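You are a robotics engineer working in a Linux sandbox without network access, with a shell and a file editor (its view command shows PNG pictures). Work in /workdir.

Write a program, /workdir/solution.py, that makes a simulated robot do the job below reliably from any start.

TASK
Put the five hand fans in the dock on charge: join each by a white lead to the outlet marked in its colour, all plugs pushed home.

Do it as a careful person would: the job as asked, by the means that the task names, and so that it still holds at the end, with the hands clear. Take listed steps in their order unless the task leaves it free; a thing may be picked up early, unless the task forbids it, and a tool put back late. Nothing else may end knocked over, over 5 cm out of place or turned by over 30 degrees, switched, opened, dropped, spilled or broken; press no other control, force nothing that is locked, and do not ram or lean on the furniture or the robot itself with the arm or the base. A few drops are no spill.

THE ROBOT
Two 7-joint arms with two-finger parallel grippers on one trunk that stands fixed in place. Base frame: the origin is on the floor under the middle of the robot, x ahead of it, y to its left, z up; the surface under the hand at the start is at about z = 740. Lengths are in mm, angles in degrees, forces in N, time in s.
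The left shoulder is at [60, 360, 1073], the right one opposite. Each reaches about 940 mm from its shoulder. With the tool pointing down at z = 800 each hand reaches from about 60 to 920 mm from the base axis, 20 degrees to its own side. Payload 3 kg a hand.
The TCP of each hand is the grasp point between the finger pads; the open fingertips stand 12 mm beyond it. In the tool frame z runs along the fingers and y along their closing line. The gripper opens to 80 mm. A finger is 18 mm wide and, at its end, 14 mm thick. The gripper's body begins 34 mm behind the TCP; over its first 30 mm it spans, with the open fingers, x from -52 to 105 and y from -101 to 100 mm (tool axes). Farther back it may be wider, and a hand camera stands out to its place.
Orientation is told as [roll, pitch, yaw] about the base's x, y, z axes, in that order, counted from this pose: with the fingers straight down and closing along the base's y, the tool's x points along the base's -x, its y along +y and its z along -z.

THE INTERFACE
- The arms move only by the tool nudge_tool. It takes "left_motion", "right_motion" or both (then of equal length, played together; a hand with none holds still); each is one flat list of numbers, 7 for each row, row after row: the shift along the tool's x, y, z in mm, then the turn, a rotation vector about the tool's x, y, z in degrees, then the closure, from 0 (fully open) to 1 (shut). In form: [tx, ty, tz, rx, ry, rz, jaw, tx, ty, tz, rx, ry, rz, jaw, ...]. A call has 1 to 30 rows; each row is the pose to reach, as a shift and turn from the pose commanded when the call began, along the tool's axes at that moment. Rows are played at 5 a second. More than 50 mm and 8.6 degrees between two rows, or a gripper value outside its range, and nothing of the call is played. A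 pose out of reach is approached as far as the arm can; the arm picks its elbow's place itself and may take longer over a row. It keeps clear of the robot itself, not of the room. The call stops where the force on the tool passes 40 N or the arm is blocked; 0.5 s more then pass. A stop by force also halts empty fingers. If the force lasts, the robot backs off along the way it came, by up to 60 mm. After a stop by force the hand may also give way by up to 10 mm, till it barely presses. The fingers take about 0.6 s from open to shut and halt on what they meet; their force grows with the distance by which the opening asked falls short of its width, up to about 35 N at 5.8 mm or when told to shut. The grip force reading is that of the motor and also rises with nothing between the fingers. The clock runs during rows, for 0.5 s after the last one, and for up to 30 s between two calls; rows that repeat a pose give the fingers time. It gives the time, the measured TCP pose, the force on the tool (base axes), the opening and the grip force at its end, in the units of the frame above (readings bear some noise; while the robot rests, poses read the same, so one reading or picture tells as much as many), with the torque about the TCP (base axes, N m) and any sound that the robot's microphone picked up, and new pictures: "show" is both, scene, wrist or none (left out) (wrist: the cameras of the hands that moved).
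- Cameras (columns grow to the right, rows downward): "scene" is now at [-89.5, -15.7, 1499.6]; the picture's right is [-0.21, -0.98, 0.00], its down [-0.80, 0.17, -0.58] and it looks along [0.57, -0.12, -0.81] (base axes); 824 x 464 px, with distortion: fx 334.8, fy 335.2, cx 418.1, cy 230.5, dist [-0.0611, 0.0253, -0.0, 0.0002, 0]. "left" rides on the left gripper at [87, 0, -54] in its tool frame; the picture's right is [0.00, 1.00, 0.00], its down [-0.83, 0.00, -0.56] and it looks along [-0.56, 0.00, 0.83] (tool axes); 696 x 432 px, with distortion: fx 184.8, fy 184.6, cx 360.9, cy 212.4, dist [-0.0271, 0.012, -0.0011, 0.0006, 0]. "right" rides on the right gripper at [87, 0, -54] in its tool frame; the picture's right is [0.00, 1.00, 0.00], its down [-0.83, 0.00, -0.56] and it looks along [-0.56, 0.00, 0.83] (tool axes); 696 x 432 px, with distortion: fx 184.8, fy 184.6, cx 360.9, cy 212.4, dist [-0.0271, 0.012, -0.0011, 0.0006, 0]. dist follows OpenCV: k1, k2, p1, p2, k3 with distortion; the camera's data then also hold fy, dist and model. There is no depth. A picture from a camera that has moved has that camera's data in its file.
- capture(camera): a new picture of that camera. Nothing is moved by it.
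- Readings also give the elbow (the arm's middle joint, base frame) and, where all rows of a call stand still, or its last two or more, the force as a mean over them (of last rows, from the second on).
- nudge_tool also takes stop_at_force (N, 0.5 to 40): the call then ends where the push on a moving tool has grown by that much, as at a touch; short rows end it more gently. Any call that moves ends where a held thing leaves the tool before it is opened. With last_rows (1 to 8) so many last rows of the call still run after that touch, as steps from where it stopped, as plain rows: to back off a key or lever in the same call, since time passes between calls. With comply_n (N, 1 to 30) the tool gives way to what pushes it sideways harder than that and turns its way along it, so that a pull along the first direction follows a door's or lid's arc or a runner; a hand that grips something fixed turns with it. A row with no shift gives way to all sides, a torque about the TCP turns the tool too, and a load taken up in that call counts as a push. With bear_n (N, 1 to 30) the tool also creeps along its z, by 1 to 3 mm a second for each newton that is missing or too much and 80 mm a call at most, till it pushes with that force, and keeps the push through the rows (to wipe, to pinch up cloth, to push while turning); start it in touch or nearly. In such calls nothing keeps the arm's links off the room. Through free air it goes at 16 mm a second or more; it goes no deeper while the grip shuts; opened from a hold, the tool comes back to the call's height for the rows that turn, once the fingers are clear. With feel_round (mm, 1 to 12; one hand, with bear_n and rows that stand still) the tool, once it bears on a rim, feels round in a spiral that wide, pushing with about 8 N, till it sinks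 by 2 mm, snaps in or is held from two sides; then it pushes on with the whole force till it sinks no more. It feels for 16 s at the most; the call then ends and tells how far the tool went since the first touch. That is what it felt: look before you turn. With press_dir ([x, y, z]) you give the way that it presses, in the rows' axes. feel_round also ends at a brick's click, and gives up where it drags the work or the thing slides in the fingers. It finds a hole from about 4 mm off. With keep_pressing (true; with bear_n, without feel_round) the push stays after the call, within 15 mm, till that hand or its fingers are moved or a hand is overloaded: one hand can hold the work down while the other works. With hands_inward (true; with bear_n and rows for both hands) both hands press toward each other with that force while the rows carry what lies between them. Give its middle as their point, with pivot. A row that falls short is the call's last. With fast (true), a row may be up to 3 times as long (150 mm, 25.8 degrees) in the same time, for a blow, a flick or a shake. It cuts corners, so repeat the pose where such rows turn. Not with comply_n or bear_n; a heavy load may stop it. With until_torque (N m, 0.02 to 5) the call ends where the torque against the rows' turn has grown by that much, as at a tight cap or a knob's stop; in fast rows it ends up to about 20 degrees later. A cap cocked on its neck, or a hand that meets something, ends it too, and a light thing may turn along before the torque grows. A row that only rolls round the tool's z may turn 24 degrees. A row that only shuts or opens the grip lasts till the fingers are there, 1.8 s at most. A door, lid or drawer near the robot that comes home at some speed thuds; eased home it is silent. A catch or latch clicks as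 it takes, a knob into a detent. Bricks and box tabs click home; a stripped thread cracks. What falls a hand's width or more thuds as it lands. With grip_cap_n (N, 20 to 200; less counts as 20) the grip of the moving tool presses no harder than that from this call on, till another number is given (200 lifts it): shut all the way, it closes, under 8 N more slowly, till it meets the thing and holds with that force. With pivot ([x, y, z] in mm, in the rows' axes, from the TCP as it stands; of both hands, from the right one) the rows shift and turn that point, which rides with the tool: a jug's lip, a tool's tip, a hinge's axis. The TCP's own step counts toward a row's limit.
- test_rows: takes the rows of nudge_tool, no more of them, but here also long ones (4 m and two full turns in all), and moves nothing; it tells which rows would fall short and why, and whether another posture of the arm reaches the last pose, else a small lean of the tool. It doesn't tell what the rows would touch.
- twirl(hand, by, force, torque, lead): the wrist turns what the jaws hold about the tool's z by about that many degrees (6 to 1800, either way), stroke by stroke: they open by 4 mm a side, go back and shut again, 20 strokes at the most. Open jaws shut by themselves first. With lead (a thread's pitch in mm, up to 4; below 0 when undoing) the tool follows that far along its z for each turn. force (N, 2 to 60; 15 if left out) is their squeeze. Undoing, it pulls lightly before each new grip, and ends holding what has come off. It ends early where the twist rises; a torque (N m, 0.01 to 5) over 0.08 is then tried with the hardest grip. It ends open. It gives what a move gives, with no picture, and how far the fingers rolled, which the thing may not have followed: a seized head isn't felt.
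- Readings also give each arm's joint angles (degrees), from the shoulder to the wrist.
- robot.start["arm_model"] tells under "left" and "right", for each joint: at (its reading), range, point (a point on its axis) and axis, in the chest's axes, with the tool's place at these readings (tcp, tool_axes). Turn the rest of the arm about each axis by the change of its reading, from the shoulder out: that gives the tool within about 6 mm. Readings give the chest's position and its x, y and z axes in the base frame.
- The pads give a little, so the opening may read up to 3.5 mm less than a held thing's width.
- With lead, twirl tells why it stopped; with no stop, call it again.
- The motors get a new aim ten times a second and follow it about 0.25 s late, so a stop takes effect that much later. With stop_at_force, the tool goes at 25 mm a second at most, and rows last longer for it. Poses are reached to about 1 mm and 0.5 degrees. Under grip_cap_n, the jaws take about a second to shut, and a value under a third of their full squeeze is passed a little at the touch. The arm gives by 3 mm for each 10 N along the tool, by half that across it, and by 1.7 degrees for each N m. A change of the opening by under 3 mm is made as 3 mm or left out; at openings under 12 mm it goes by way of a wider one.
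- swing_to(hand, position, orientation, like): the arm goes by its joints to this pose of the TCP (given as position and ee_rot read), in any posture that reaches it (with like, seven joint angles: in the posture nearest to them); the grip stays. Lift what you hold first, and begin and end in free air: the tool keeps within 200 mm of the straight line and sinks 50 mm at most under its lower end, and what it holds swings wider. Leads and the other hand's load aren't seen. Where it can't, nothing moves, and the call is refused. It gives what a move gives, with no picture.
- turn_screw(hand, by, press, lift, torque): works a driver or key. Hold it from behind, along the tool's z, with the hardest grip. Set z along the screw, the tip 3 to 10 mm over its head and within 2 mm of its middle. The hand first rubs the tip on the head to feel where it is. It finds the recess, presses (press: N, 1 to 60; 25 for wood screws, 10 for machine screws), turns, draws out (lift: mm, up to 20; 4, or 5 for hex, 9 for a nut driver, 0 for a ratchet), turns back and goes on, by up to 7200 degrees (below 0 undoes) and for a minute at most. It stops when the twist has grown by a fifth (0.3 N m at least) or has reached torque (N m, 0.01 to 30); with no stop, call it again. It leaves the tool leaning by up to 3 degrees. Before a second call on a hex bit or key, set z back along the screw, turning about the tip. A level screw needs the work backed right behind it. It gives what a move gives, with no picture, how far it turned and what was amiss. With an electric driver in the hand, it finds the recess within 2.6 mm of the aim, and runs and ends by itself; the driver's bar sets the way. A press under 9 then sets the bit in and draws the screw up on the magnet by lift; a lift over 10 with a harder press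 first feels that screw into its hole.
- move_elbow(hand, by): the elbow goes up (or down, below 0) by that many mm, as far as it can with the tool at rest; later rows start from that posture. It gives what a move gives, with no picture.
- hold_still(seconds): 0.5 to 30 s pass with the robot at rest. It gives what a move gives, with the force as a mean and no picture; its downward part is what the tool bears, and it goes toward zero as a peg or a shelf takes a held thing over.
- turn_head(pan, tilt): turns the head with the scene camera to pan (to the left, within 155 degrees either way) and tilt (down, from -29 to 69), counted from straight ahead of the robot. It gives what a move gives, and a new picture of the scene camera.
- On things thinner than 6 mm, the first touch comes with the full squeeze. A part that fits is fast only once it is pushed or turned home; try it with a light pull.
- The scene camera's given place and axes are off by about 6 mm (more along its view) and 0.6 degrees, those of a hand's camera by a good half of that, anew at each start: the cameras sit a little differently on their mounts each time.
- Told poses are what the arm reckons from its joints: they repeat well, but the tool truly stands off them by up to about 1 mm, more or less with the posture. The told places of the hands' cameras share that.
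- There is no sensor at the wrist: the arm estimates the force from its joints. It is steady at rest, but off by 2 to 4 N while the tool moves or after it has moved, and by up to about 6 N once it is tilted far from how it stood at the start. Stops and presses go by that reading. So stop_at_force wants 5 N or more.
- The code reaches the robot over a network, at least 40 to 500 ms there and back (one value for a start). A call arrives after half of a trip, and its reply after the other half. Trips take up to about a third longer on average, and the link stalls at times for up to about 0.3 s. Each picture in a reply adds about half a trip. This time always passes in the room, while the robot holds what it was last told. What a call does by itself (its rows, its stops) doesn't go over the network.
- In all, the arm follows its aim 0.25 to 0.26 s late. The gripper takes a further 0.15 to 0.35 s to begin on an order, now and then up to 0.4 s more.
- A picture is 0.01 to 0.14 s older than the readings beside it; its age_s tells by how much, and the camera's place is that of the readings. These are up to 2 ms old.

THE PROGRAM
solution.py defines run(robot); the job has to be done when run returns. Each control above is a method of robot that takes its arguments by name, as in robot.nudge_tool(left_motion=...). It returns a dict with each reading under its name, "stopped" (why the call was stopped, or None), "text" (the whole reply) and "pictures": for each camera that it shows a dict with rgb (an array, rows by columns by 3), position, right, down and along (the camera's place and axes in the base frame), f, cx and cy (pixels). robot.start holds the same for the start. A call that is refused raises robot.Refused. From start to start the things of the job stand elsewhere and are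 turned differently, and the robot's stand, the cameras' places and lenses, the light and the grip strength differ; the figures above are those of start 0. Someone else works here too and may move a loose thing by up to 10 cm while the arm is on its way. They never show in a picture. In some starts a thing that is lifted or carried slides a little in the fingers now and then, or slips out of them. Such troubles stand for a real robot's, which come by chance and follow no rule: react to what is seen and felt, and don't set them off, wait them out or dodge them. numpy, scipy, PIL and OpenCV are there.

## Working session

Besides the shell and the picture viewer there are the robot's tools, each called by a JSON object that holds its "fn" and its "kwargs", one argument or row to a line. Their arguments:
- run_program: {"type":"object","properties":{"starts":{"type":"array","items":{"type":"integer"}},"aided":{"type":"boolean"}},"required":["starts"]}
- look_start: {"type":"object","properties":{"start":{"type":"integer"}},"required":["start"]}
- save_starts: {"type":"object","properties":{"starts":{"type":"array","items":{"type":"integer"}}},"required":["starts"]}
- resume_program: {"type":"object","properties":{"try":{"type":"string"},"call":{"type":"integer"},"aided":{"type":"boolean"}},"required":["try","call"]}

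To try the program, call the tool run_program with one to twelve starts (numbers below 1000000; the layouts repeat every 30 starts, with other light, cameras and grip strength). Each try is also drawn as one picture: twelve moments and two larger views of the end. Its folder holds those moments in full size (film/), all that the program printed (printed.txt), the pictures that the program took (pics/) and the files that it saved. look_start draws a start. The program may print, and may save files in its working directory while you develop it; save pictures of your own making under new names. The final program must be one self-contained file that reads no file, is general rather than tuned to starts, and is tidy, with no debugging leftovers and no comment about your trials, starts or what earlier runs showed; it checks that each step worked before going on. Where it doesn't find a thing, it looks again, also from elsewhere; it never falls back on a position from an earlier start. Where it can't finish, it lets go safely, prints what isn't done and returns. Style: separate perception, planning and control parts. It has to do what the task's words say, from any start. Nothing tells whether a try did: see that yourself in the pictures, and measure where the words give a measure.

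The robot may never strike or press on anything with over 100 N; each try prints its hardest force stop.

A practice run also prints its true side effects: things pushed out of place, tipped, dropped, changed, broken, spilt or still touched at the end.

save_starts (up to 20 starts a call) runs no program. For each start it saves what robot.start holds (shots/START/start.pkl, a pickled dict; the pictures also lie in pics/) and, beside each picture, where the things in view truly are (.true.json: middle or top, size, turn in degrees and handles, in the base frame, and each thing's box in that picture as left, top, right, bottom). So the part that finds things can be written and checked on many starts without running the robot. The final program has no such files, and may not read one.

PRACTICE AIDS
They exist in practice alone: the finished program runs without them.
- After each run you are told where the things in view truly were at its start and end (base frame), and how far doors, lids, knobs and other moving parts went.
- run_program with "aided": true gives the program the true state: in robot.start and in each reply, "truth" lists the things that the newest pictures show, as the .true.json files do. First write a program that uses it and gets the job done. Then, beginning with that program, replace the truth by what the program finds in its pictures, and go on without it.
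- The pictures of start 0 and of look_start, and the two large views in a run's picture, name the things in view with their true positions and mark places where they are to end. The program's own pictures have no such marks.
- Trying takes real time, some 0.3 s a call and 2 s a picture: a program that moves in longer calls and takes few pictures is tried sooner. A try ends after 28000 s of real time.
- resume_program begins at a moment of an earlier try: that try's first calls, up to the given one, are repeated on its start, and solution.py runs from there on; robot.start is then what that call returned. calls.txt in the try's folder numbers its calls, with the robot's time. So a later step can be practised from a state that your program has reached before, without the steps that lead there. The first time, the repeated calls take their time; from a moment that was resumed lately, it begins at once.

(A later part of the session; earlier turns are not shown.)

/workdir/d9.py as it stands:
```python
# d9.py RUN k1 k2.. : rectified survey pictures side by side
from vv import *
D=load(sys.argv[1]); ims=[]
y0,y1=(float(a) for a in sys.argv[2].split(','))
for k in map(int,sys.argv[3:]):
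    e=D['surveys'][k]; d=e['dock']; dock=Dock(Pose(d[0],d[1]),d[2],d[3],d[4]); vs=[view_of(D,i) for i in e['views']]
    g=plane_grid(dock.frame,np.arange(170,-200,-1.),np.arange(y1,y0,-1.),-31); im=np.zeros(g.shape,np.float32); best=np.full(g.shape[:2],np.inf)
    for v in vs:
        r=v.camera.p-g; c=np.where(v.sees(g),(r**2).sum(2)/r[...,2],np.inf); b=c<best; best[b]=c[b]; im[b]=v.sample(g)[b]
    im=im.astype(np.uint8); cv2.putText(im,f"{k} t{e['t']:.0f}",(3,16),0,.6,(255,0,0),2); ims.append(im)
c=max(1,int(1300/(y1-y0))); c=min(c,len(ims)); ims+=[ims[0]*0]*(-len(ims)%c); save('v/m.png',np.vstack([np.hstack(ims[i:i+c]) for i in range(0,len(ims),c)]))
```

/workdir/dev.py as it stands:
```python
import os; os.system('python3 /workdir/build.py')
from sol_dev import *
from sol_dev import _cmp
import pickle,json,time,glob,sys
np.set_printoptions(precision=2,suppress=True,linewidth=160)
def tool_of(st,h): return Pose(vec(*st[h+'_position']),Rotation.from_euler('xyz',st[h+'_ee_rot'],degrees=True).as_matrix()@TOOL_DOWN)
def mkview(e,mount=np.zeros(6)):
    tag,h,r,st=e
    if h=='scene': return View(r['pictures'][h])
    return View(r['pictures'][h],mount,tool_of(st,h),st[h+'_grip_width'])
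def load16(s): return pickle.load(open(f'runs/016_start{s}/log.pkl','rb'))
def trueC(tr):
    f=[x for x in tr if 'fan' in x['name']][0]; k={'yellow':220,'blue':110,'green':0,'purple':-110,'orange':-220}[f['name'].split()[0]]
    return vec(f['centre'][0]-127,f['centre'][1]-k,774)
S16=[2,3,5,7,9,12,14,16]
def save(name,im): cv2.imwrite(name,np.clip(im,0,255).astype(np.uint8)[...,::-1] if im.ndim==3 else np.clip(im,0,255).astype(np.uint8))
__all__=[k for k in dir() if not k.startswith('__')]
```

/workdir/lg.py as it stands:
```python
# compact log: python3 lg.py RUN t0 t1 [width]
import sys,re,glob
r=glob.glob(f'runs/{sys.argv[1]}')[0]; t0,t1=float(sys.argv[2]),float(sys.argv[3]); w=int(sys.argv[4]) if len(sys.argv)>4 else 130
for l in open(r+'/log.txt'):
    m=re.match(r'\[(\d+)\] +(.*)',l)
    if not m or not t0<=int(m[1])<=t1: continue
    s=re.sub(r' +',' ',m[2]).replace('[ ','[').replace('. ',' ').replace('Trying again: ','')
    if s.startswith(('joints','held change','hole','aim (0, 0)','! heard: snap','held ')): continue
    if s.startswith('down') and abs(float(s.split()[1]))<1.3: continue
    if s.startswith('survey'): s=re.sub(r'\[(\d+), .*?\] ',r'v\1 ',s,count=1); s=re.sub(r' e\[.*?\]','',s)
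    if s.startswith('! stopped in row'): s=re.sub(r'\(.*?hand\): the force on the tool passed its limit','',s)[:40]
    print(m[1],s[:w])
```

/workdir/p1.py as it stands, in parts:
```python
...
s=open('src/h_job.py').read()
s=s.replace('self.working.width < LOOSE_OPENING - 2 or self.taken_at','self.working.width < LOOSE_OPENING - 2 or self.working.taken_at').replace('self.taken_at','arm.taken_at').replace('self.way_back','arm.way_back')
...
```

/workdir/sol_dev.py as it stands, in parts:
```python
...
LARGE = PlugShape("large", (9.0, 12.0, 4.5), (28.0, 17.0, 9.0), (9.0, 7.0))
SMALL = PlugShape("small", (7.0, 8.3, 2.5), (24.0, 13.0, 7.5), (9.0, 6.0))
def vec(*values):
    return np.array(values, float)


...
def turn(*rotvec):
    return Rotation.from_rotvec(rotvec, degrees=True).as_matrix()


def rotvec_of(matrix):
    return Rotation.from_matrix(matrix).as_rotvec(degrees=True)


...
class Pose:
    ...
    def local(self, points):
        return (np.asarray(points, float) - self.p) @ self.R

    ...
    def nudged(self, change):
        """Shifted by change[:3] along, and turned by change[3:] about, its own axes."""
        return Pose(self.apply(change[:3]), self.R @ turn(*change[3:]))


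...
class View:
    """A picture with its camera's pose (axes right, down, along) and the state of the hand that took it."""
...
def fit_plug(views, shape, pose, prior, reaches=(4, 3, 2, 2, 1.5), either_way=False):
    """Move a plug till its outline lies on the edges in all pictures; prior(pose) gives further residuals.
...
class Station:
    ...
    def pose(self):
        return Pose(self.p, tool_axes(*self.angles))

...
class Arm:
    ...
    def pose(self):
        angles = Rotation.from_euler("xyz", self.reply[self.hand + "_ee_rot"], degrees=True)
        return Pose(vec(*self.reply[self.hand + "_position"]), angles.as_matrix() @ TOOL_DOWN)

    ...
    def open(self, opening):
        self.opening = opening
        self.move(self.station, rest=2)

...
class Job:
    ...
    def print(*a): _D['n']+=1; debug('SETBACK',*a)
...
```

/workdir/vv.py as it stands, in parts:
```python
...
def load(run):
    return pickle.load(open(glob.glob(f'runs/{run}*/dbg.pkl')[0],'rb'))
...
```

View /workdir/v/m.png

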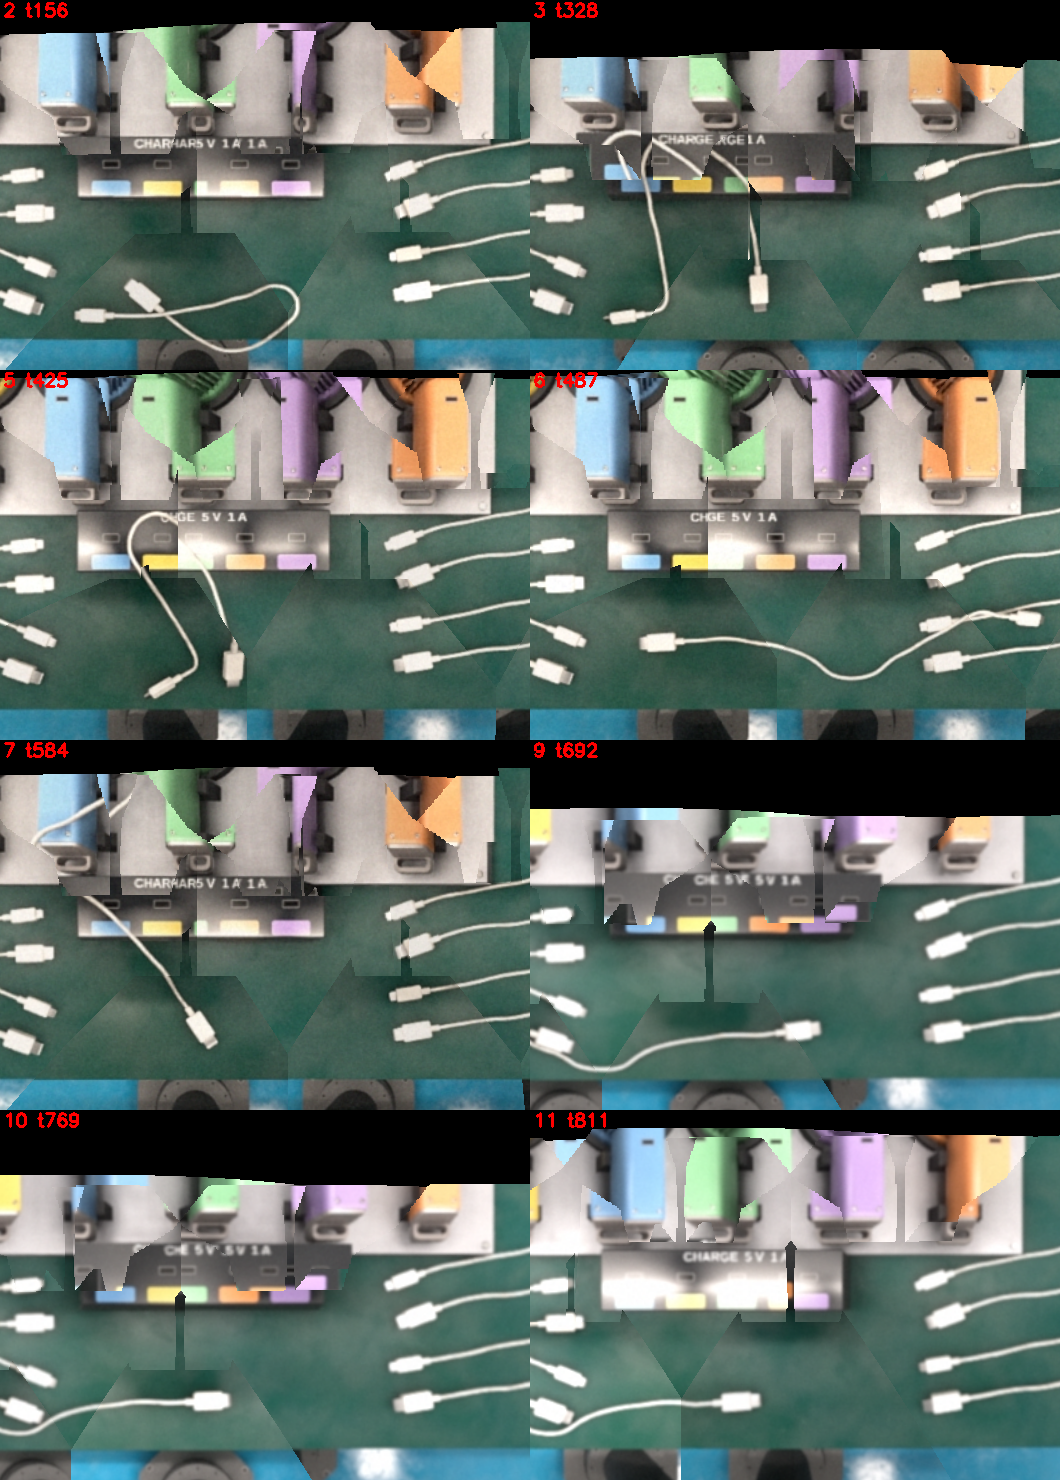

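```bash
cd /workdir; cat > st5.py <<'E'
import re,glob,sys,numpy as np,collections
out=[]
for r in sorted(glob.glob('runs/0*_start*')):
    if int(r[5:8])<int(sys.argv[1]): continue
    try: L=open(r+'/log.txt').read().splitlines()
    except: continue
    for i,l in enumerate(L):
        m=re.match(r'\[(\d+)\] held \d+ (.).*? s([\d.]+)( e\[(.*)\] tilt(\d+)| FALSE)?',l)
        if not m: continue
        seq=[];ok=False;hole=None
        for x in L[i+1:]:
            w=x.split()
            if w[1]=='hole': hole=w[2]
            if w[1]=='aim': seq.append(['A'+''.join(w[2:])])
            if w[1]=='lean': seq.append(['L'+w[2]])
            if w[1]=='sweep': seq.append(['SW'])
            if w[1]=='push':
                p=[float(v) for v in re.search(r'push \[(.*?)\]',x)[1].split()]; seq[-1].append(p); ok|='True' in x
            if w[1] in('after','SETBACK'): break
        out.append(dict(run=r[5:],t=m[1],shape=m[2],score=m[3],e=m[5],tilt=m[6],seq=seq,ok=ok,hole=hole))
for sh in 'sl':
    O=[o for o in out if o['shape']==sh]
    print(sh,len(O),sorted(collections.Counter((sum(s[0][0]=='A' for s in o['seq']),o['ok']) for o in O).items()))
for o in out:
    if sum(s[0][0]=='A' for s in o['seq'])>int(sys.argv[2]) or not o['ok']:
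        print(o['run'],o['t'],o['shape'],'tilt',o['tilt'],'e',o['e'],'hole',o['hole'],'OK' if o['ok'] else 'FAIL',' '.join(s[0]+':'+'/'.join(f"{-p[2]:.1f}" for p in s[1:]) for s in o['seq'])[:260])
E
python3 st5.py 45 2
```

```text
s 124 [((0, False), 1), ((1, False), 1), ((1, True), 87), ((2, True), 19), ((3, True), 5), ((4, True), 5), ((6, True), 2), ((7, False), 1), ((7, True), 1), ((17, False), 2)]
l 122 [((1, True), 103), ((2, True), 10), ((3, True), 1), ((4, False), 1), ((4, True), 5), ((9, False), 1), ((18, False), 1)]
045_start16 229 s tilt 1 e 0.2 0.  0.1 hole 0.25 OK A(0,0,0):0.5 A(-1.6,0,0):0.4 A(1.6,0,0):7.5
045_start16 605 s tilt 0 e -0.6  0.   0.1 hole 0.0 OK A(0,0,0):0.7 A(-1.6,0,0):1.3 A(1.6,0,0):5.1 L4:6.8
045_start16 930 l tilt 5 e 0.6 1.3 1.  hole 0.0 OK A(0,0,0):1.1 A(-1.6,0,0):0.9 A(1.6,0,0):10.2
045_start17 425 s tilt 9 e 0.9 0.3 1.3 hole 1.0 FAIL A(0,0,0):-0.7 A(-1.6,0,0):-0.3 A(1.6,0,0):-0.3 A(-3.0,0,-3):0.7 A(0,1.3,0):0.8 A(0,-1.3,0):1.9 A(3.2,0,0):2.3 L-5:5.3 L-10:11.3
045_start17 483 s tilt 57 e -1.1  1.2  4.1 hole None FAIL 
045_start17 2636 s tilt 4 e 0.5 0.4 1.5 hole 0.5 OK A(0,0,0):0.4 A(-1.6,0,0):0.2 A(1.6,0,0):6.9
046_start22 650 l tilt 10 e  0.9 -0.   1.2 hole 0.5 OK A(0,0,0):0.1 A(1.5,0,0):0.1 A(-1.5,0,0):-0.2 A(3.0,0,3):2.8/8.8
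046_start23 660 s tilt 3 e 1.4 1.7 1.1 hole 0.0 OK A(0,0,0):-0.1 A(1.5,0,0):-0.2 A(-1.5,0,0):2.4/7.6
046_start25 189 s tilt 1 e -0.4 -0.4  0.2 hole 0.5 OK A(0,0,0):0.7 A(1.5,0,0):0.5 A(-1.5,0,0):0.3 A(3.0,0,3):3.0/3.7
047_start26 2549 l tilt 15 e  0.6 -0.1  1.7 hole 0.0 FAIL A(0,0,0):0.5 A(1.5,0,0):0.5 A(-1.5,0,0):0.4 A(3.0,0,3):0.3 A(-3.0,0,-3):1.0 A(0,1.3,0):0.6 A(0,-1.3,0):0.5 A(4.5,0,3):0.2 A(-1.5,0,-9):1.7/2.6 L-10:5.3 L-15:12.7
047_start27 177 s tilt 0 e -0.9  0.7 -0.6 hole 0.5 OK A(0,0,0):0.4 A(1.5,0,0):-0.1 A(-1.5,0,0):0.1 A(3.0,0,3):-0.0 A(-3.0,0,-3):0.3 A(0,1.3,0):0.0 A(0,-1.3,0):2.6/6.9
053_start18 178 s tilt 4 e -0.5 -0.4  3.3 hole 0.0 OK A(0,0,0):0.7 A(1.5,0,0):0.5 A(-1.5,0,0):0.5 A(3.0,0,3):4.0/6.6
053_start18 994 s tilt 8 e -0.2 -0.1 -0.  hole 0.0 OK A(0,0,0):0.5 A(1.5,0,0):1.0 A(-1.5,0,0):0.6 A(3.0,0,3):3.7/7.3
053_start18 1099 l tilt 7 e  0.5 -0.2  1.4 hole 0.0 OK A(0,0,0):0.6 A(1.5,0,0):0.9 A(-1.5,0,0):0.4 A(3.0,0,3):5.1/9.7
054_start15 498 s tilt 10 e -0.5 -1.6  1.1 hole 0.5 OK A(0,0,0):0.7 A(1.5,0,0):0.9 A(-1.5,0,0):3.1/5.2 L0:5.2
054_start15 1615 l tilt 5 e -0.2 -0.8  1.4 hole 0.75 OK A(0,0,0):0.7 A(1.5,0,0):0.8 A(-1.5,0,0):0.7 A(3.0,0,3):6.2/10.1
054_start15 2198 s tilt 1 e  0.2 -2.   3.9 hole -0.25 FAIL A(0,0,0):0.7 A(1.5,0,0):0.3 A(-1.5,0,0):0.8 A(3.0,0,3):0.4 A(-3.0,0,-3):0.2 A(0,1.3,0):0.8 A(0,-1.3,0):0.8 A(4.5,0,3):0.7 A(-1.5,0,-9):0.1 A(1.5,1.3,0):0.2 A(1.5,-1.3,0):0.1 A(-1.5,1.3,-2):0.3 A(-1.5,-1.3,-2):0.6 A(6.0,0,3):0.3 A(-4.5,0,-7):-0.5 A(7.5,0,3):0.6
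054_start26 797 s tilt 2 e 0.2 0.1 0.1 hole 0.25 OK A(0,0,0):0.4 A(1.5,0,0):0.2 A(-1.5,0,0):0.5 A(3.0,0,3):4.7/5.6
054_start26 1038 s tilt 4 e -0.2  0.1  0.4 hole 0.25 OK A(0,0,0):0.4 A(1.5,0,0):1.0 A(-1.5,0,0):0.3 A(3.0,0,3):0.4 A(-3.0,0,-3):0.4 A(0,1.3,0):3.5/6.9
055_start30 450 s tilt 1 e -0.1  0.1  0.2 hole 0.0 OK A(0,0,0):0.0 A(1.5,0,0):-0.1 A(-1.5,0,0):-0.3 A(3.0,0,3):0.2 A(-3.0,0,-3):0.0 A(0,1.3,0):2.7/6.6
055_start56 789 l tilt 5 e 0.8 0.2 0.4 hole -2.25 FAIL A(0,0,0):-0.0 A(1.5,0,0):-0.2 A(-1.5,0,0):-0.3 A(3.0,0,3):-0.3 A(-3.0,0,-3):-0.1 A(0,1.3,0):0.5 A(0,-1.3,0):-0.2 A(4.5,0,3):-0.2 A(-1.5,0,-9):-0.1 A(1.5,1.3,0):0.2 A(1.5,-1.3,0):-0.2 A(-1.5,1.3,-2):-0.1 A(-1.5,-1.3,-2):-0.1 A(6.0,0,3):-2.9 SW: A(6.0,0,3):-0.2 
056_start45 884 l tilt 7 e 0.8 0.3 2.3 hole -0.25 OK A(0,0,0):0.5 A(1.5,0,0):0.6 A(-1.5,0,0):0.5 A(3.0,0,3):5.2/9.1
056_start86 198 s tilt 5 e -0.3  0.3  0.7 hole 0.25 FAIL A(0,0,0):0.7 A(1.5,0,0):-0.0 A(-1.5,0,0):0.4 A(3.0,0,3):0.3 A(-3.0,0,-3):0.3 A(0,1.3,0):0.2 A(0,-1.3,0):0.6 A(4.5,0,3):0.3 A(-1.5,0,-9):0.1 A(1.5,1.3,0):0.4 A(1.5,-1.3,0):0.4 A(-1.5,1.3,-2):0.2 A(-1.5,-1.3,-2):0.0 A(6.0,0,3):0.3 A(-4.5,0,-7):0.4 A(7.5,0,3):0.3
056_start86 544 s tilt 25 e -0.3  0.1  5.8 hole 1.0 FAIL A(0,0,0):1.6/13.4
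056_start86 1336 l tilt 7 e  2.1 -0.1  2.  hole -0.5 OK A(0,0,0):-0.8 A(1.5,0,0):-0.7 A(-1.5,0,0):-0.7 A(3.0,0,3):3.3/8.1
056_start86 1431 s tilt 2 e -0.6 -0.1  0.4 hole 0.25 OK A(0,0,0):0.7 A(1.5,0,0):0.6 A(-1.5,0,0):0.4 A(3.0,0,3):2.9/5.4
056_start86 1966 l tilt 17 e  2.6 -0.4 -2.5 hole 0.0 FAIL A(0,0,0):1.1 A(1.5,0,0):1.3 A(-1.5,0,0):0.2 A(3.0,0,3):1.9/12.3
```

```bash
cd /workdir; cat src/d_plug.py; cat > st6.py <<'E'
import re,glob,sys,numpy as np,collections
out=[]
for r in sorted(glob.glob('runs/0*_start*')):
    if int(r[5:8])<int(sys.argv[1]): continue
    try: L=open(r+'/log.txt').read().splitlines()
    except: continue
    for i,l in enumerate(L):
        m=re.match(r'\[(\d+)\] held \d+ (.).*? s([\d.]+)( e\[(.*)\] tilt(\d+))',l)
        if not m: continue
        prev=[x for x in L[max(0,i-40):i] if re.match(r'\[\d+\] (caged|close)',x)]
        p=prev[-1]; k='caged' if 'caged' in p else 'close'
        out.append((k,int(m[6])))
        if int(m[6])>=8:
            print(r[5:],m[1],m[2],'held',m[6],m[5],'|',*[re.sub(r'\[\d+\] (\w+) \d+ .*? h\S+',r'\1',x) for x in prev[-2:]][-2 if k=='caged' else -1:])
for k in('caged','close'): print(k,np.histogram([t for a,t in out if a==k],[0,3,6,9,12,15,20,90])[0])
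E
python3 st6.py 45
```

```text
# ============================================================================
# Perception: plugs
# ============================================================================

@dataclass(eq=False)
class Plug:
    shape: PlugShape
    pose: Pose
    score: float = 0.0

    @property
    def axis(self):
        return self.pose.R[:, 0]

    @property
    def roll(self):
        """0 when it lies flat, 90 when it stands on its edge."""
        return np.degrees(np.arctan2(abs(self.pose.R[2, 1]), abs(self.pose.R[2, 2])))

    @property
    def on_edge(self):
        return self.roll > 50

    @property
    def pitch(self):
        return np.degrees(np.arcsin(self.axis[2]))

    @property
    def lowest(self):
        return self.pose.apply(np.vstack(self.shape.parts))[:, 2].min()

    @property
    def tail(self):
        return self.pose.p - self.axis * self.shape.length / 2

    def spine(self, n=9):
        return self.pose.p + np.outer(np.linspace(-0.5, 0.5, n) * self.shape.length, self.axis)


SHADED_SHARE = 0.45   # of the body's lower half, which is too dark to count


def silhouette(view, shape, pose):
    """Points of the plug's outline in this picture (plug frame), their outward normals there, and their parts."""
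    parts, toward = np.array(shape.parts), unit(pose.local(view.camera.p))
    if abs(toward[2]) > 0.5:        # the metal's flanks mirror the surroundings; only its broad face is light
        parts[0, :, 2] = np.sign(toward[2]) * shape.tip[2] / 2
    parts[1] -= SHADED_SHARE * np.outer(np.minimum(parts[1, :, 1:] @ pose.R[2, 1:], 0), pose.R[2] * (0, 1, 1))
    pixels = view.project(pose.apply(parts))
    rings = [cv2.convexHull(p.astype(np.float32), returnPoints=False)[:, 0] for p in pixels]
    borders = []
    for p, ring in zip(pixels, rings):
        edges = np.roll(p[ring], -1, 0) - p[ring]
        lengths = np.linalg.norm(edges, axis=1) + 1e-9
        borders.append((p[ring], edges[:, ::-1] * (1, -1) / lengths[:, None], lengths))
    result = []
    for part, (ring, (corners, normals, lengths)) in enumerate(zip(rings, borders)):
        ends = np.cumsum(lengths)
        along = (np.arange(24) + 0.5) * ends[-1] / 24 if part != 1 else (np.arange(56) + 0.5) * ends[-1] / 56
        edge = np.searchsorted(ends, along)
        share = ((ends[edge] - along) / lengths[edge])[:, None]
        a, b = ring[edge], np.roll(ring, -1)[edge]
        points = parts[part][a] * share + parts[part][b] * (1 - share)
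        places = pixels[part][a] * share + pixels[part][b] * (1 - share)
        keep = points[:, 0] > 0.5 - shape.length / 2
        for other, (corners_, normals_, _) in enumerate(borders):
            if other != part:
                keep &= (places @ normals_.T - (corners_ * normals_).sum(1)).max(1) > 0.7
        result.append((points[keep], normals[edge][keep], np.full(keep.sum(), part)))
    return [np.concatenate(column) for column in zip(*result)]


def find_edges(view, pixels, normals, reach, either_way=False):
    """Along each normal, the offset of the step from light to dark, and its height."""
    steps = np.arange(-reach - 1, reach + 1.01, 0.5)
    grid = (pixels[:, None] + normals[:, None] * steps[:, None]).astype(np.float32)
    profile = cv2.remap(view.whiteness, grid, None, cv2.INTER_LINEAR)
    visible = cv2.remap(view.clear, grid[:, len(steps) // 2, None], None, cv2.INTER_LINEAR)[:, 0] > 0.99
    drop = profile[:, :-4] - profile[:, 4:]
    drop = np.abs(drop) if either_way else drop
    steps = steps[2:-2]
    i = np.clip(np.argmax(drop * np.exp(-0.5 * (steps / reach) ** 2), axis=1), 1, len(steps) - 2)
    a, b, c = (drop[np.arange(len(i)), i + k] for k in (-1, 0, 1))
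    return steps[i] + np.clip(0.25 * (a - c) / np.minimum(a - 2 * b + c, -1e-6), -0.5, 0.5), b, visible


EDGE_BIAS = 0.35     # pixels by which blur makes a white thing look larger


def fit_plug(views, shape, pose, prior, reaches=(4, 3, 2, 2, 1.5), either_way=False):
    """Move a plug till its outline lies on the edges in all pictures; prior(pose) gives further residuals.

    Each picture may be off by about a pixel against the others."""
    probes, count = np.eye(6) * 0.1, len(views)
    slips, score = np.zeros((count, 2)), 0.0
    damping = np.diag([0.1, 0.1, 0.1, 0.002, 0.005, 0.005] + [0.0] * 2 * count)
    for reach in reaches:
        moved = [pose] + [pose.nudged(d) for d in probes]
        rest = np.array([prior(m) for m in moved])
        rows = [block_diag((rest[1:] - rest[0]).T / 0.1, np.eye(2 * count) / 0.6)]
        wanted, marks = [-rest[0], -slips.ravel() / 0.6], []
        for view, slip, own in zip(views, slips, np.eye(count)):
            points, normals, parts = silhouette(view, shape, pose)
            pixels = view.project(np.array([m.apply(points) for m in moved])) + slip
            offset, height, visible = find_edges(view, pixels[0], normals, reach, either_way)
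            offset -= EDGE_BIAS
            quality = np.clip(height / (0.25 if either_way else 0.6), 0, 1) * visible
            weight = quality * np.where(parts == 1, 1.0, 0.6) / np.sqrt(1 + (offset / (0.35 * reach)) ** 2) / 1.2
            slopes = np.hstack([((pixels[1:] - pixels[0]) * normals).sum(2).T / 0.1, np.kron(own, normals)])
            rows.append(slopes * weight[:, None])
            wanted.append(offset * weight)
            marks.append(np.column_stack([quality * np.exp(-0.5 * (offset / 0.7) ** 2), parts])[visible])
        marks = np.vstack(marks)
        if len(marks) < 25:
            return Plug(shape, pose, 0.0)
        score = sum(share * marks[marks[:, 1] == part, 0].sum() / max((marks[:, 1] == part).sum(), 3)
                    for part, share in enumerate((0.2, 0.6, 0.2)))
        a, b = np.vstack(rows), np.concatenate(wanted)
        change = np.linalg.solve(a.T @ a + damping, a.T @ b)
        pose, slips = pose.nudged(change[:6]), slips + change[6:].reshape(-1, 2)
    return Plug(shape, pose, score)


def rate_filling(views, plug):
    """Lower a plug's score by the share of its body that doesn't look light."""
    (length, width, thickness), start = plug.shape.body, plug.shape.sleeve[0] - plug.shape.length / 2
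    inside = plug.pose.apply([(start + x, y * (width / 2 - 2.5), z * (thickness / 2 - 2.5))
                              for x in np.linspace(3, length - 3, 6) for y in (-1, 0, 1) for z in (-1, 1)])
    around = plug.pose.p + 24 * np.array([direction(a) for a in range(0, 360, 15)])
    light = []
    for view in views:
        levels = view.sample(inside, view.whiteness)[view.sees(inside)]
        if len(levels):
            ground = np.percentile(view.sample(around, view.whiteness), 25)
            light.append(levels > 0.5 * (ground + np.percentile(levels, 75)))
    plug.score *= np.concatenate(light).mean() ** 2 if light else 0.0
    return plug


def keeping_level(start, firmness=1.0):
    """Prior for a plug that may slide and swing about the vertical, but keeps its height and its lean."""
    return lambda pose: firmness * np.append((pose.p[2] - start.p[2]) / 0.15, (pose.R[2] - start.R[2]) / 0.005)


def lying(shape, place, yaw, height, on_edge=False):
    return Pose(vec(place[0], place[1], height + shape.body[1 if on_edge else 2] / 2),
                turn(0, 0, yaw) @ turn(90 * on_edge, 0, 0))


def best_views(views, place, count=3):
    """The pictures that show this place best: near, from above, and not hidden by the hand."""
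    around = place + box_corners((-14, -14, 0), (14, 14, 0))
    def cost(view):
        ray = view.camera.p - place
        return np.linalg.norm(ray) ** 2 / max(ray[2], 1.0) + 400 * (1 - view.sees(around).mean())
    ranked = sorted((v for v in views if v.sees(around).any()), key=cost)
    return [v for v in ranked[:count] if cost(v) < 2.2 * cost(ranked[0])]


def refit(views, plug, reaches, firmness=1.0):
    return rate_filling(views, fit_plug(views, plug.shape, plug.pose, keeping_level(plug.pose, firmness), reaches))


def best_of(plugs):
    return max(plugs, key=lambda plug: plug.score)


def identify_plug(views, place, yaw, height):
    """The plug that best explains the pictures near this place, pointing along yaw or against it.

    It is taken to rest level at this height, flat or on edge, unless another pose fits clearly better."""
    views = best_views(views, vec(place[0], place[1], height))
    if not views:
        return None
    tries = [refit(views, Plug(shape, lying(shape, place, yaw + flip, height + 0.5, on_edge)), (4, 3, 2))
             for shape in (LARGE, SMALL) for flip in (0, 180) for on_edge in (False, True)]
    merit = lambda plug: plug.score - 0.08 * (plug.roll > 45)
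    tries.sort(key=merit, reverse=True)
    level = refit(views, tries[0], (1.5, 1.5))
    if level.score < 0.75:
        level = max((refit(views, Plug(t.shape, t.pose.shifted(turn(0, 0, yaw) @ shift)), (2, 1.5, 1.5))
                     for t in tries[:3] for shift in ((0, 0, 0), (4, 0, 0), (-4, 0, 0), (0, 2.5, 0), (0, -2.5, 0))),
                    key=merit)
    if level.score > 0.75 or len(views) < 2:
        return level
    free = best_of(refit(views, t, (4, 3, 2, 2, 1.5), 0.03) for t in tries[:2] + [level])
    return free if free.score > level.score + 0.13 else level


def plug_in_fingers(view, expected):
    """The held plug as the hand's own camera shows it, near the pose that is expected."""
    def prior(pose):
        offset = expected.pose.local(pose.p)
        return np.concatenate([offset / (20, 1.5, 0.4), rotvec_of(expected.pose.R.T @ pose.R) / (0.5, 1.5, 4)])
    tries = [fit_plug([view], expected.shape, expected.pose.nudged(vec(shift, 0, 0, 0, 0, 0)), prior,
                      (3, 2, 1.5, 1.5), either_way=True) for shift in (0, -3, 3, -6, 6, -9, 9)]
    return max(tries, key=lambda plug: plug.score - 0.005 * np.linalg.norm(plug.pose.p - expected.pose.p))


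def gone_from(views, shape, hole, forward):
    """Whether these pictures show that no plug stands in this hole: in all of them its body would look light, and
    less tinted than the handle or label in front of the hole."""
    def shades(points):
        return np.vstack([np.log(view.sample(points)[view.sees(points)] + 30) - view.white_level for view in views])
    views = sorted(views, key=lambda view: np.linalg.norm(view.camera.p - hole))[:3]
    body = shades(hole + np.outer(np.linspace(5, shape.body[0] - 3, 6), UP))
    patch = shades(hole - 21 * forward + box_corners((-3, -9, 0), (3, 9, 0)))
    if len(body) < 6 or len(patch) < 6:
        return False
    tint = np.median(patch - patch.mean(1, keepdims=True), axis=0)
    white = (body.min(1) > -0.6) & (body @ tint < 0.7 * tint @ tint)
    debug("  stands", shape.name, np.mean(white)) if np.mean(white) < 0.9 else 0  #DBG
    return np.mean(white) < 0.35
045_start17 425 s held 9 0.9 0.3 1.3 | close r0 p-0 s0.91 e[-0.6  0.2 -0.8] tilt90
045_start17 483 s held 57 -1.1  1.2  4.1 | close r0 p-0 s0.91 e[-0.6  0.2 -0.8] tilt90
045_start17 1290 s held 8 0.3 0.1 2.3 | caged r0 p0 s0.82 e[0.7 0.1 2. ] tilt81 caged r0 p0 s0.77 e[ 0.8 -0.4  2. ] tilt81
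045_start8 864 l held 8 -0.1  0.6  2.3 | close r0 p-0 s0.77 e[-1.3 -0.3 -0.5] tilt90 caged r0 p-0 s0.82 e[-0.3 -0.3  1.9] tilt82
046_start21 582 l held 8 0.9 0.1 1.6 | close r0 p-0 s0.83 e[-0.5 -0.4 -1.1] tilt90 caged r0 p-0 s0.74 e[0.3 0.1 1.4] tilt82
046_start22 650 l held 10  0.9 -0.   1.2 | caged r0 p0 s0.83 e[ 1.2 -0.8  0.4] tilt92 caged r0 p0 s0.85 e[ 0.4 -0.3  0.4] tilt90
047_start26 2549 l held 15  0.6 -0.1  1.7 | close r0 p-0 s0.79 e[-0.1 -1.  -1.1] tilt90
051_start26 1046 l held 10 0.4 0.1 3.6 | close r2 p-14 s0.73 e[-0.2 -0.   1.4] tilt76 caged r0 p-0 s0.72 e[-1.   0.2  3.4] tilt79
053_start0 202 s held 11 -0.2 -0.1  3.3 | close r0 p-0 s0.89 e[ 0.6 -0.1  1.2] tilt83
053_start18 646 s held 12  1.  -0.4 -2.2 | close r0 p-0 s0.90 e[-0.7 -0.3 -0.1] tilt90 caged r0 p0 s0.90 e[ 0.2 -0.  -0.1] tilt90
053_start18 994 s held 8 -0.2 -0.1 -0.  | close r0 p-0 s0.92 e[ 0.   0.  -0.7] tilt90
054_start15 498 s held 10 -0.5 -1.6  1.1 | close r0 p-0 s0.92 e[1.5 0.1 1.5] tilt79
056_start86 544 s held 25 -0.3  0.1  5.8 | close r2 p-19 s0.81 e[1.4 0.3 4.2] tilt63 caged r0 p-0 s0.63 e[1.8 0.4 5. ] tilt63
056_start86 1966 l held 17  2.6 -0.4 -2.5 | close r0 p0 s0.78 e[ 1.4 -0.1 -1.4] tilt90
caged [65 43 14  2  1  0  1]
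close [85 24  5  3  0  2  1]
```

```bash
cd /workdir; cat vv.py; cat > d31.py <<'E'
# held views: score against in-hand turn
from vv import *
import glob,re,pickle
out=[]
for r in sorted(glob.glob('runs/0*_start*')):
    if int(r[5:8])<45: continue
    try: D=load(r[5:]); L=open(r+'/log.txt').read()
    except Exception as e: continue
    for tag,no,name,p,R,score in D['plugs']:
        if tag!='held': continue
        v=D['views'][no]; T=[x for x in v['truth'] or [] if x['name']==name+' plug']
        if not T: continue
        x=min(T,key=lambda x:np.linalg.norm(x['centre']-p))
        m=re.search(r'held %d .*\n.*held change \[(.*?)\]'%no,L)
        out.append(dict(run=r[5:],no=no,name=name,p=p,R=R,score=score,truth=x,v=v,change=[float(a) for a in m[1].split()] if m else None))
pickle.dump(out,open('held.pkl','wb')); print(len(out))
for o in out:
    tool=Pose(*o['v']['tool']); e=Pose(o['p'],o['R']).local(o['truth']['centre'])
    if o['truth']['tilt']>=7 or abs(o['change'][0])>2.5: print(o['run'],o['no'],o['name'][0],round(o['score'],2),'tilt',o['truth']['tilt'],'yaw',o['truth']['yaw'],'tcp',(np.array(o['truth']['centre'])-tool.p).round(1),'e',e.round(1),'chg',o['change'])
E
python3 d31.py
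```

```text
# vv.py run cols scale crop ids... : montage of logged views
from dev import *
def load(run):
    return pickle.load(open(glob.glob(f'runs/{run}*/dbg.pkl')[0],'rb'))
def view_of(D,i):
    e=D['views'][i]; p=dict(e['pic']); p['rgb']=cv2.imdecode(p['rgb'],1); v=View(p,e['mount'],Pose(*e['tool']),e['opening']); v.no=i; v.truth=e['truth']; return v
def survey_of(D,k):
    e=D['surveys'][k]; d=e['dock']; return Survey([view_of(D,i) for i in e['views']],Dock(Pose(d[0],d[1]),d[2],d[3],d[4]))
if __name__=='__main__':
    D=load(sys.argv[1]); cols=int(sys.argv[2]); sc=float(sys.argv[3]); crop=sys.argv[4]; ims=[]
    for i in map(int,sys.argv[5:]):
        v=view_of(D,i); x0,y0,x1,y1=(0,0,696,390) if crop=='-' else map(int,crop.split(','))
        im=cv2.resize(v.rgb[y0:y1,x0:x1],None,fx=sc,fy=sc,interpolation=cv2.INTER_CUBIC if sc>1 else cv2.INTER_AREA).clip(0,255).astype(np.uint8)
        for tag,no,name,p,R,s in D['plugs']:
            if no==i:
                sh=LARGE if name=='large' else SMALL; P,_,_=silhouette(v,sh,Pose(p,R))
                for q in v.project(Pose(p,R).apply(P)): cv2.circle(im,np.rint((q-[x0,y0]+.5)*sc-.5).astype(int).tolist(),int(sc>2),(255,0,0),-1)
        cv2.putText(im,str(i),(3,16),0,.6,(255,0,0),2); ims.append(im)
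    ims+=[ims[0]*0]*(-len(ims)%cols); save('v/m.png',np.vstack([np.hstack(ims[i:i+cols]) for i in range(0,len(ims),cols)]))
246
045_start16 81 l 0.46 tilt 5 yaw 90.0 tcp [ 8.3 -0.5 -8.5] e [-0.1  0.4  1.9] chg [2.8, 0.2, -0.1]
045_start17 60 s 0.61 tilt 9 yaw 90.0 tcp [ 9.7 -0.6 -7.7] e [0.9 0.3 1.3] chg [-0.6, 0.2, -0.0]
045_start17 61 s 0.18 tilt 57 yaw 90.0 tcp [ 5.6 -1.  -6.6] e [-1.1  1.2  4.1] chg [-0.5, -0.5, -0.0]
045_start17 164 s 0.64 tilt 8 yaw 90.0 tcp [ 8.7 -0.2 -8.9] e [0.3 0.1 2.3] chg [1.8, 0.1, -0.0]
045_start8 34 l 0.54 tilt 2 yaw 89.0 tcp [10.6 -1.3 -9.6] e [ 0.5  0.6 -0. ] chg [3.0, 0.7, -0.0]
045_start8 102 l 0.59 tilt 8 yaw 89.0 tcp [ 7.9 -1.1 -6.9] e [-0.1  0.6  2.3] chg [1.1, 0.4, -0.0]
046_start21 63 l 0.44 tilt 8 yaw 91.0 tcp [ 8.6  0.2 -8.4] e [0.9 0.1 1.6] chg [1.3, -0.3, -0.0]
046_start21 129 l 0.42 tilt 1 yaw -90.0 tcp [  9.8   0.3 -10.8] e [ 1.4 -0.2  0.5] chg [3.3, -0.1, -0.0]
046_start22 76 l 0.5 tilt 10 yaw -89.0 tcp [ 9.1  0.4 -9.3] e [ 0.9 -0.   1.2] chg [1.6, -0.4, -0.0]
046_start23 74 l 0.58 tilt 3 yaw 89.0 tcp [ 9.2 -1.  -9.5] e [0.1 1.2 1.9] chg [3.5, -0.2, -0.0]
046_start24 107 l 0.5 tilt 3 yaw 90.0 tcp [  9.   -0.1 -10.7] e [ 1.  -0.2  1.3] chg [3.7, 0.3, -0.0]
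047_start26 327 l 0.44 tilt 15 yaw 90.0 tcp [ 8.5  0.3 -6.6] e [ 0.6 -0.1  1.7] chg [0.3, -0.3, -0.0]
047_start28 43 l 0.46 tilt 2 yaw 90.0 tcp [10.  -1.  -0.3] e [-1.7  1.1  0.2] chg [-3.7, -0.1, -0.0]
047_start28 67 l 0.48 tilt 7 yaw 91.0 tcp [ 8.4  0.3 -6.4] e [ 0.4 -0.6  1.8] chg [0.6, 0.3, -0.0]
047_start29 59 l 0.47 tilt 2 yaw 90.0 tcp [ 7.6 -0.1 -9.8] e [0.5 0.2 2.6] chg [3.5, -0.1, -0.1]
051_start26 71 l 0.57 tilt 10 yaw -89.0 tcp [ 6.7  0.5 -9.6] e [0.4 0.1 3.6] chg [3.1, -0.6, -0.1]
053_start0 30 s 0.58 tilt 11 yaw 90.0 tcp [ 7.8  0.1 -5.9] e [-0.2 -0.1  3.3] chg [-1.4, -0.1, -0.0]
053_start0 153 s 0.72 tilt 3 yaw -90.0 tcp [11.   0.7 -9.6] e [-0.1 -0.7 -0. ] chg [2.8, -0.0, -0.0]
053_start18 67 s 0.52 tilt 12 yaw 89.0 tcp [13.2  0.5 -9. ] e [ 1.  -0.4 -2.2] chg [0.6, -0.0, -0.0]
053_start18 102 s 0.68 tilt 8 yaw 90.0 tcp [11.   0.4 -7.6] e [-0.2 -0.1 -0. ] chg [0.2, -0.3, -0.0]
053_start18 111 l 0.48 tilt 7 yaw -90.0 tcp [ 8.9 -0.4 -5.5] e [ 0.5 -0.2  1.4] chg [-0.4, 0.5, -0.0]
053_start27 81 l 0.45 tilt 3 yaw 89.0 tcp [10.1 -0.2 -9. ] e [0.1 0.2 0.2] chg [3.2, 0.0, -0.0]
054_start15 64 s 0.66 tilt 10 yaw -90.0 tcp [10.1  1.8 -7.5] e [-0.5 -1.6  1.1] chg [0.8, -0.2, -0.0]
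054_start15 213 l 0.5 tilt 2 yaw 90.0 tcp [10.3  0.1 -8.1] e [-0.1 -0.1 -0.1] chg [2.7, 0.1, -0.0]
055_start56 30 s 0.61 tilt 7 yaw 89.0 tcp [ 9.2  0.5 -6. ] e [0.3 0.1 1.8] chg [-1.0, -0.6, -0.0]
056_start45 25 s 0.6 tilt 3 yaw 90.0 tcp [10.   0.  -9.4] e [0.5 0.1 1. ] chg [2.9, -0.1, -0.0]
056_start45 94 l 0.51 tilt 2 yaw -89.0 tcp [10.3  0.1 -2.1] e [-0.8  0.3 -0.1] chg [-3.2, -0.3, -0.0]
056_start45 122 l 0.56 tilt 7 yaw -91.0 tcp [ 7.9 -0.3 -5. ] e [0.8 0.3 2.3] chg [-1.2, -0.0, -0.0]
056_start45 139 l 0.45 tilt 3 yaw 92.0 tcp [  9.6   0.3 -10.1] e [ 0.4 -0.3  0.6] chg [3.8, -0.0, -0.1]
056_start86 61 s 0.7 tilt 25 yaw 91.0 tcp [  5.2   0.  -10.2] e [-0.3  0.1  5.8] chg [4.0, -0.1, -0.0]
056_start86 155 l 0.47 tilt 7 yaw -90.0 tcp [ 8.2 -0.3 -9.5] e [ 2.1 -0.1  2. ] chg [0.9, 0.3, -0.0]
056_start86 221 l 0.32 tilt 17 yaw 90.0 tcp [12.8  0.  -8.8] e [ 2.6 -0.4 -2.5] chg [-1.0, 0.6, -0.0]
```

```bash
cd /workdir; cat > d32.py <<'E'
from vv import *
import pickle
H=pickle.load(open('held.pkl','rb'))
def vw(e):
    p=dict(e['pic']); p['rgb']=cv2.imdecode(p['rgb'],1); return View(p,e['mount'],Pose(*e['tool']),e['opening'])
sel=[o for o in H if o['truth']['tilt']>=9]+[o for o in H if o['truth']['tilt']<=2][::14]
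for o in sel:
    v=vw(o['v']); sh=LARGE if o['name']=='large' else SMALL; base=Pose(o['p'],o['R']); row=[]
    for th in (-24,-16,-8,0,8,16,24):
        R=turn(0,th,0)@base.R; best=None
        for d in (0,):
            p=v.tool.p+turn(0,th,0)@(base.p-v.tool.p)
            exp=Pose(p,R)
            def prior(pose):
                off=exp.local(pose.p); return np.concatenate([off/(20,1.5,2.5),rotvec_of(exp.R.T@pose.R)/(0.5,0.5,4)])
            t=max([fit_plug([v],sh,exp.nudged(vec(s,0,0,0,0,0)),prior,(3,2,1.5,1.5),either_way=True) for s in (0,-3,3)],key=lambda p:p.score)
        row.append(f"{t.score:.2f}({t.pose.p[0]-o['truth']['centre'][0]:+.0f})")
    print(o['run'],o['no'],o['name'][0],'tilt',o['truth']['tilt'],*row)
E
python3 d32.py
```

```text
045_start17 60 s tilt 9 0.00(+3) 0.67(+4) 0.63(+3) 0.59(+2) 0.59(+1) 0.50(+0) 0.32(-0)
045_start17 61 s tilt 57 0.07(+7) 0.27(+6) 0.28(+5) 0.26(+4) 0.31(+3) 0.24(+3) 0.09(-0)
046_start22 76 l tilt 10 0.40(+5) 0.46(+3) 0.54(+2) 0.57(+2) 0.50(+1) 0.37(-0) 0.37(-2)
047_start26 327 l tilt 15 0.35(+5) 0.49(+4) 0.56(+4) 0.47(+3) 0.52(+1) 0.48(+2) 0.31(-1)
051_start26 71 l tilt 10 0.60(+7) 0.72(+5) 0.81(+5) 0.80(+5) 0.70(+5) 0.57(+3) 0.32(+1)
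053_start0 30 s tilt 11 0.00(+5) 0.76(+6) 0.67(+5) 0.57(+4) 0.59(+4) 0.63(+2) 0.12(+0)
053_start18 67 s tilt 12 0.44(+2) 0.69(+1) 0.65(-0) 0.54(-1) 0.52(-3) 0.51(-4) 0.34(-5)
054_start15 64 s tilt 10 0.59(+5) 0.83(+4) 0.82(+3) 0.71(+2) 0.73(+2) 0.59(-0) 0.50(-2)
056_start86 61 s tilt 25 0.64(+10) 0.93(+9) 0.85(+8) 0.75(+7) 0.64(+6) 0.60(+4) 0.58(+3)
056_start86 221 l tilt 17 0.35(+0) 0.47(+0) 0.47(-1) 0.36(-2) 0.38(-3) 0.29(-4) 0.18(-5)
045_start16 32 s tilt 1 0.52(+4) 0.69(+3) 0.63(+2) 0.55(+1) 0.51(+0) 0.46(-1) 0.40(-1)
045_start20 42 s tilt 1 0.40(+4) 0.77(+3) 0.71(+2) 0.65(+1) 0.56(+0) 0.46(-1) 0.34(-2)
045_start8 170 l tilt 1 0.14(-1) 0.44(+1) 0.40(+1) 0.42(+0) 0.34(-1) 0.26(-1) 0.21(-2)
046_start23 104 l tilt 1 0.49(+4) 0.33(+4) 0.41(+4) 0.42(+2) 0.26(+2) 0.26(+0) 0.40(-1)
047_start26 43 s tilt 1 0.16(+2) 0.78(+2) 0.72(+1) 0.67(+1) 0.60(-0) 0.52(-2) 0.37(-2)
047_start28 33 s tilt 0 0.58(+5) 0.86(+4) 0.83(+3) 0.73(+2) 0.64(+0) 0.58(-1) 0.49(-1)
047_start29 98 s tilt 1 0.00(+2) 0.64(+3) 0.64(+2) 0.54(+1) 0.54(+1) 0.46(-0) 0.30(-1)
053_start27 72 s tilt 1 0.00(+2) 0.83(+3) 0.83(+1) 0.71(+1) 0.64(-1) 0.57(-1) 0.38(-2)
055_start30 31 s tilt 1 0.13(+3) 0.72(+3) 0.61(+2) 0.67(+1) 0.53(+0) 0.63(-1) 0.30(-1)
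055_start57 25 s tilt 1 0.00(+2) 0.70(+3) 0.68(+2) 0.62(+1) 0.66(+0) 0.51(-1) 0.34(-2)
056_start60 40 l tilt 1 0.50(+4) 0.53(+3) 0.60(+2) 0.61(+2) 0.52(+0) 0.39(-1) 0.37(-1)
```

```bash
cd /workdir; python3 lg.py 056_start86 1027 1100 210;  python3 lg.py 056_start86 1205 1345 210 | grep -v "push\|aim"; python3 d9.py 056_start86 -60,560 15 16 17 18
```

```text
1027 FAN 1 -170.0
1046 survey 15 v121 14 plugs; s[421 398 745.] h104 r0 p0 s0.55 tilt101 / s[456 -307 747.] h-78 r90 p-0 s0.53 FALSE / s[350 -230 747.] h102 r90 p-0 s0.43 FALSE / s[360 -281 747.] h-80 r90 p-0 s0.42 FALSE / s[319 -295
1046 leads [0,-202 -35,-215 d25c] [-83,-207 -120,-213 d15c] *[-95,163 -42,168 d54c] [-5,176 -129,180 d57c] [0,358 -124,55 d31c]
1046 overlaps [0, 0, 6135]
1070 heights 2.48 10.0
1070 unfold 3.3 [70.2 0 0 ] [36.7 480.1 -29.5] [230.2 0 0 ]
1075 close 130 l[291 218 745.] h-110 r0 p-0 s0.68 e[-1.6 -1.4 -1.4] tilt90
1079 down 1.92 [-0.6 0.2 1.7]
1081 grip 15.8
1089 ! left hand out of reach, approached as far as the arm can: row 10 (row 10: joint 7 at its end (1 is at the shoulder); short by 11.0 mm and 5.0 degrees)
1090 ! left hand out of reach, approached as far as the arm can: row 1 (row 1: joint 7 at its end (1 is at the shoulder); short by 9.0 mm and 5.0 degrees)
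1090 ! left hand out of reach, approached as far as the arm can: row 1 (row 1: joint 7 at its end (1 is at the shoulder); short by 9.0 mm and 5.0 degrees)
1091 ! left hand out of reach, approached as far as the arm can: row 1 (row 1: joint 7 at its end (1 is at the shoulder); short by 8.0 mm and 5.0 degrees)
1092 ! left hand out of reach, approached as far as the arm can: row 1 (row 1: joint 7 at its end (1 is at the shoulder); short by 8.0 mm and 5.0 degrees)
1093 ! left hand out of reach, approached as far as the arm can: row 1 (row 1: joint 7 at its end (1 is at the shoulder); short by 7.0 mm and 5.0 degrees)
1094 ! left hand out of reach, approached as far as the arm can: row 1 (row 1: joint 7 at its end (1 is at the shoulder); short by 7.0 mm and 5.0 degrees)
1095 ! left hand out of reach, approached as far as the arm can: row 1 (row 1: joint 7 at its end (1 is at the shoulder); short by 6.0 mm and 5.0 degrees)
1096 ! left hand out of reach, approached as far as the arm can: row 1 (row 1: joint 7 at its end (1 is at the shoulder); short by 6.0 mm and 5.0 degrees)
1097 ! left hand out of reach, approached as far as the arm can: row 1 (row 1: joint 7 at its end (1 is at the shoulder); short by 6.0 mm and 4.0 degrees)
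1098 ! left hand out of reach, approached as far as the arm can: row 1 (row 1: joint 7 at its end (1 is at the shoulder); short by 5.0 mm and 4.0 degrees)
1098 stopped out of reach [-0.9 -1.7 0.3]
1098 SETBACK the left arm didn't get through.
1208 after 142
1226 survey 17 v143 13 plugs; s[394 398 749.] h-33 r43 p-2 s0.69 tilt89 / s[417 -317 747.] h-74 r90 p0 s0.47 FALSE / s[347 -219 747.] h100 r90 p-0 s0.43 FALSE / s[357 -270 747.] h-80 r90 p-0 s0.41 FALSE / s[322 -309
1226 tether [-85 159.] 0.61
1226 tether [-118 85.] 0.44
1226 tether [-65 134.] 0.5
1226 lane [14.2 140 -14 ] 0.84
1226 leads [-83,-207 -120,-213 d15c] [0,-202 -35,-215 d23c] [-82,179 -65,134 d116] [-27,358 -118,84 d22c] *[- -84,159 d20]
1226 leaning False 0.0 -0.01 0.48
1226 cord [[-57.0, 155.0, -29.0], [-28.0, 150.0, -23.0], [1.0, 145.0, -18.0], [28.0, 141.0, -8.0], [57.0, 143.0, -5.0], [86.0, 150.0, -5.0], [113.0, 144.0, -14.0]] 0.7
1226 haul 35.0 15.14 [393 189.7 762.8] -9.75 [326.1 279.6 744.9] -15.0
1251 down -2.12 [-0.9 -0.3 0.5]
1254 grip 2.2
1269 after 148
1288 survey 18 v149 14 plugs; s[394 398 749.] h-32 r44 p-3 s0.69 tilt89 / s[455 -305 747.] h-77 r90 p-0 s0.52 FALSE / s[418 -319 747.] h-74 r90 p0 s0.47 FALSE / s[361 -286 747.] h101 r90 p-0 s0.44 FALSE / s[349 -228
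1288 tether [-104 240.] 0.62
1288 tether [-118 85.] 0.38
1288 tether [-97 125.] 0.63
1288 lane [13.7 173.5 -25.1] 0.85
1288 leads [-112,185 -96,124 d96] [-83,-207 -120,-213 d17c] [0,-202 -35,-215 d25c] [-26,358 -118,84 d20c] *[- -104,239 d28]
1288 leaning True 0.0 -0.0 0.51
1308 close 154 l[317 279 745.] h165 r0 p-0 s0.83 e[1.7 0.2 -1.4] tilt90
1314 grip 16.5
1314 transfer 0 6 [-130 67 -34.]
1323 ease [-70 -15 0.] [-56.2, -37.9, 105.0, 168.0, -2.4, -23.9, 62.9]
```

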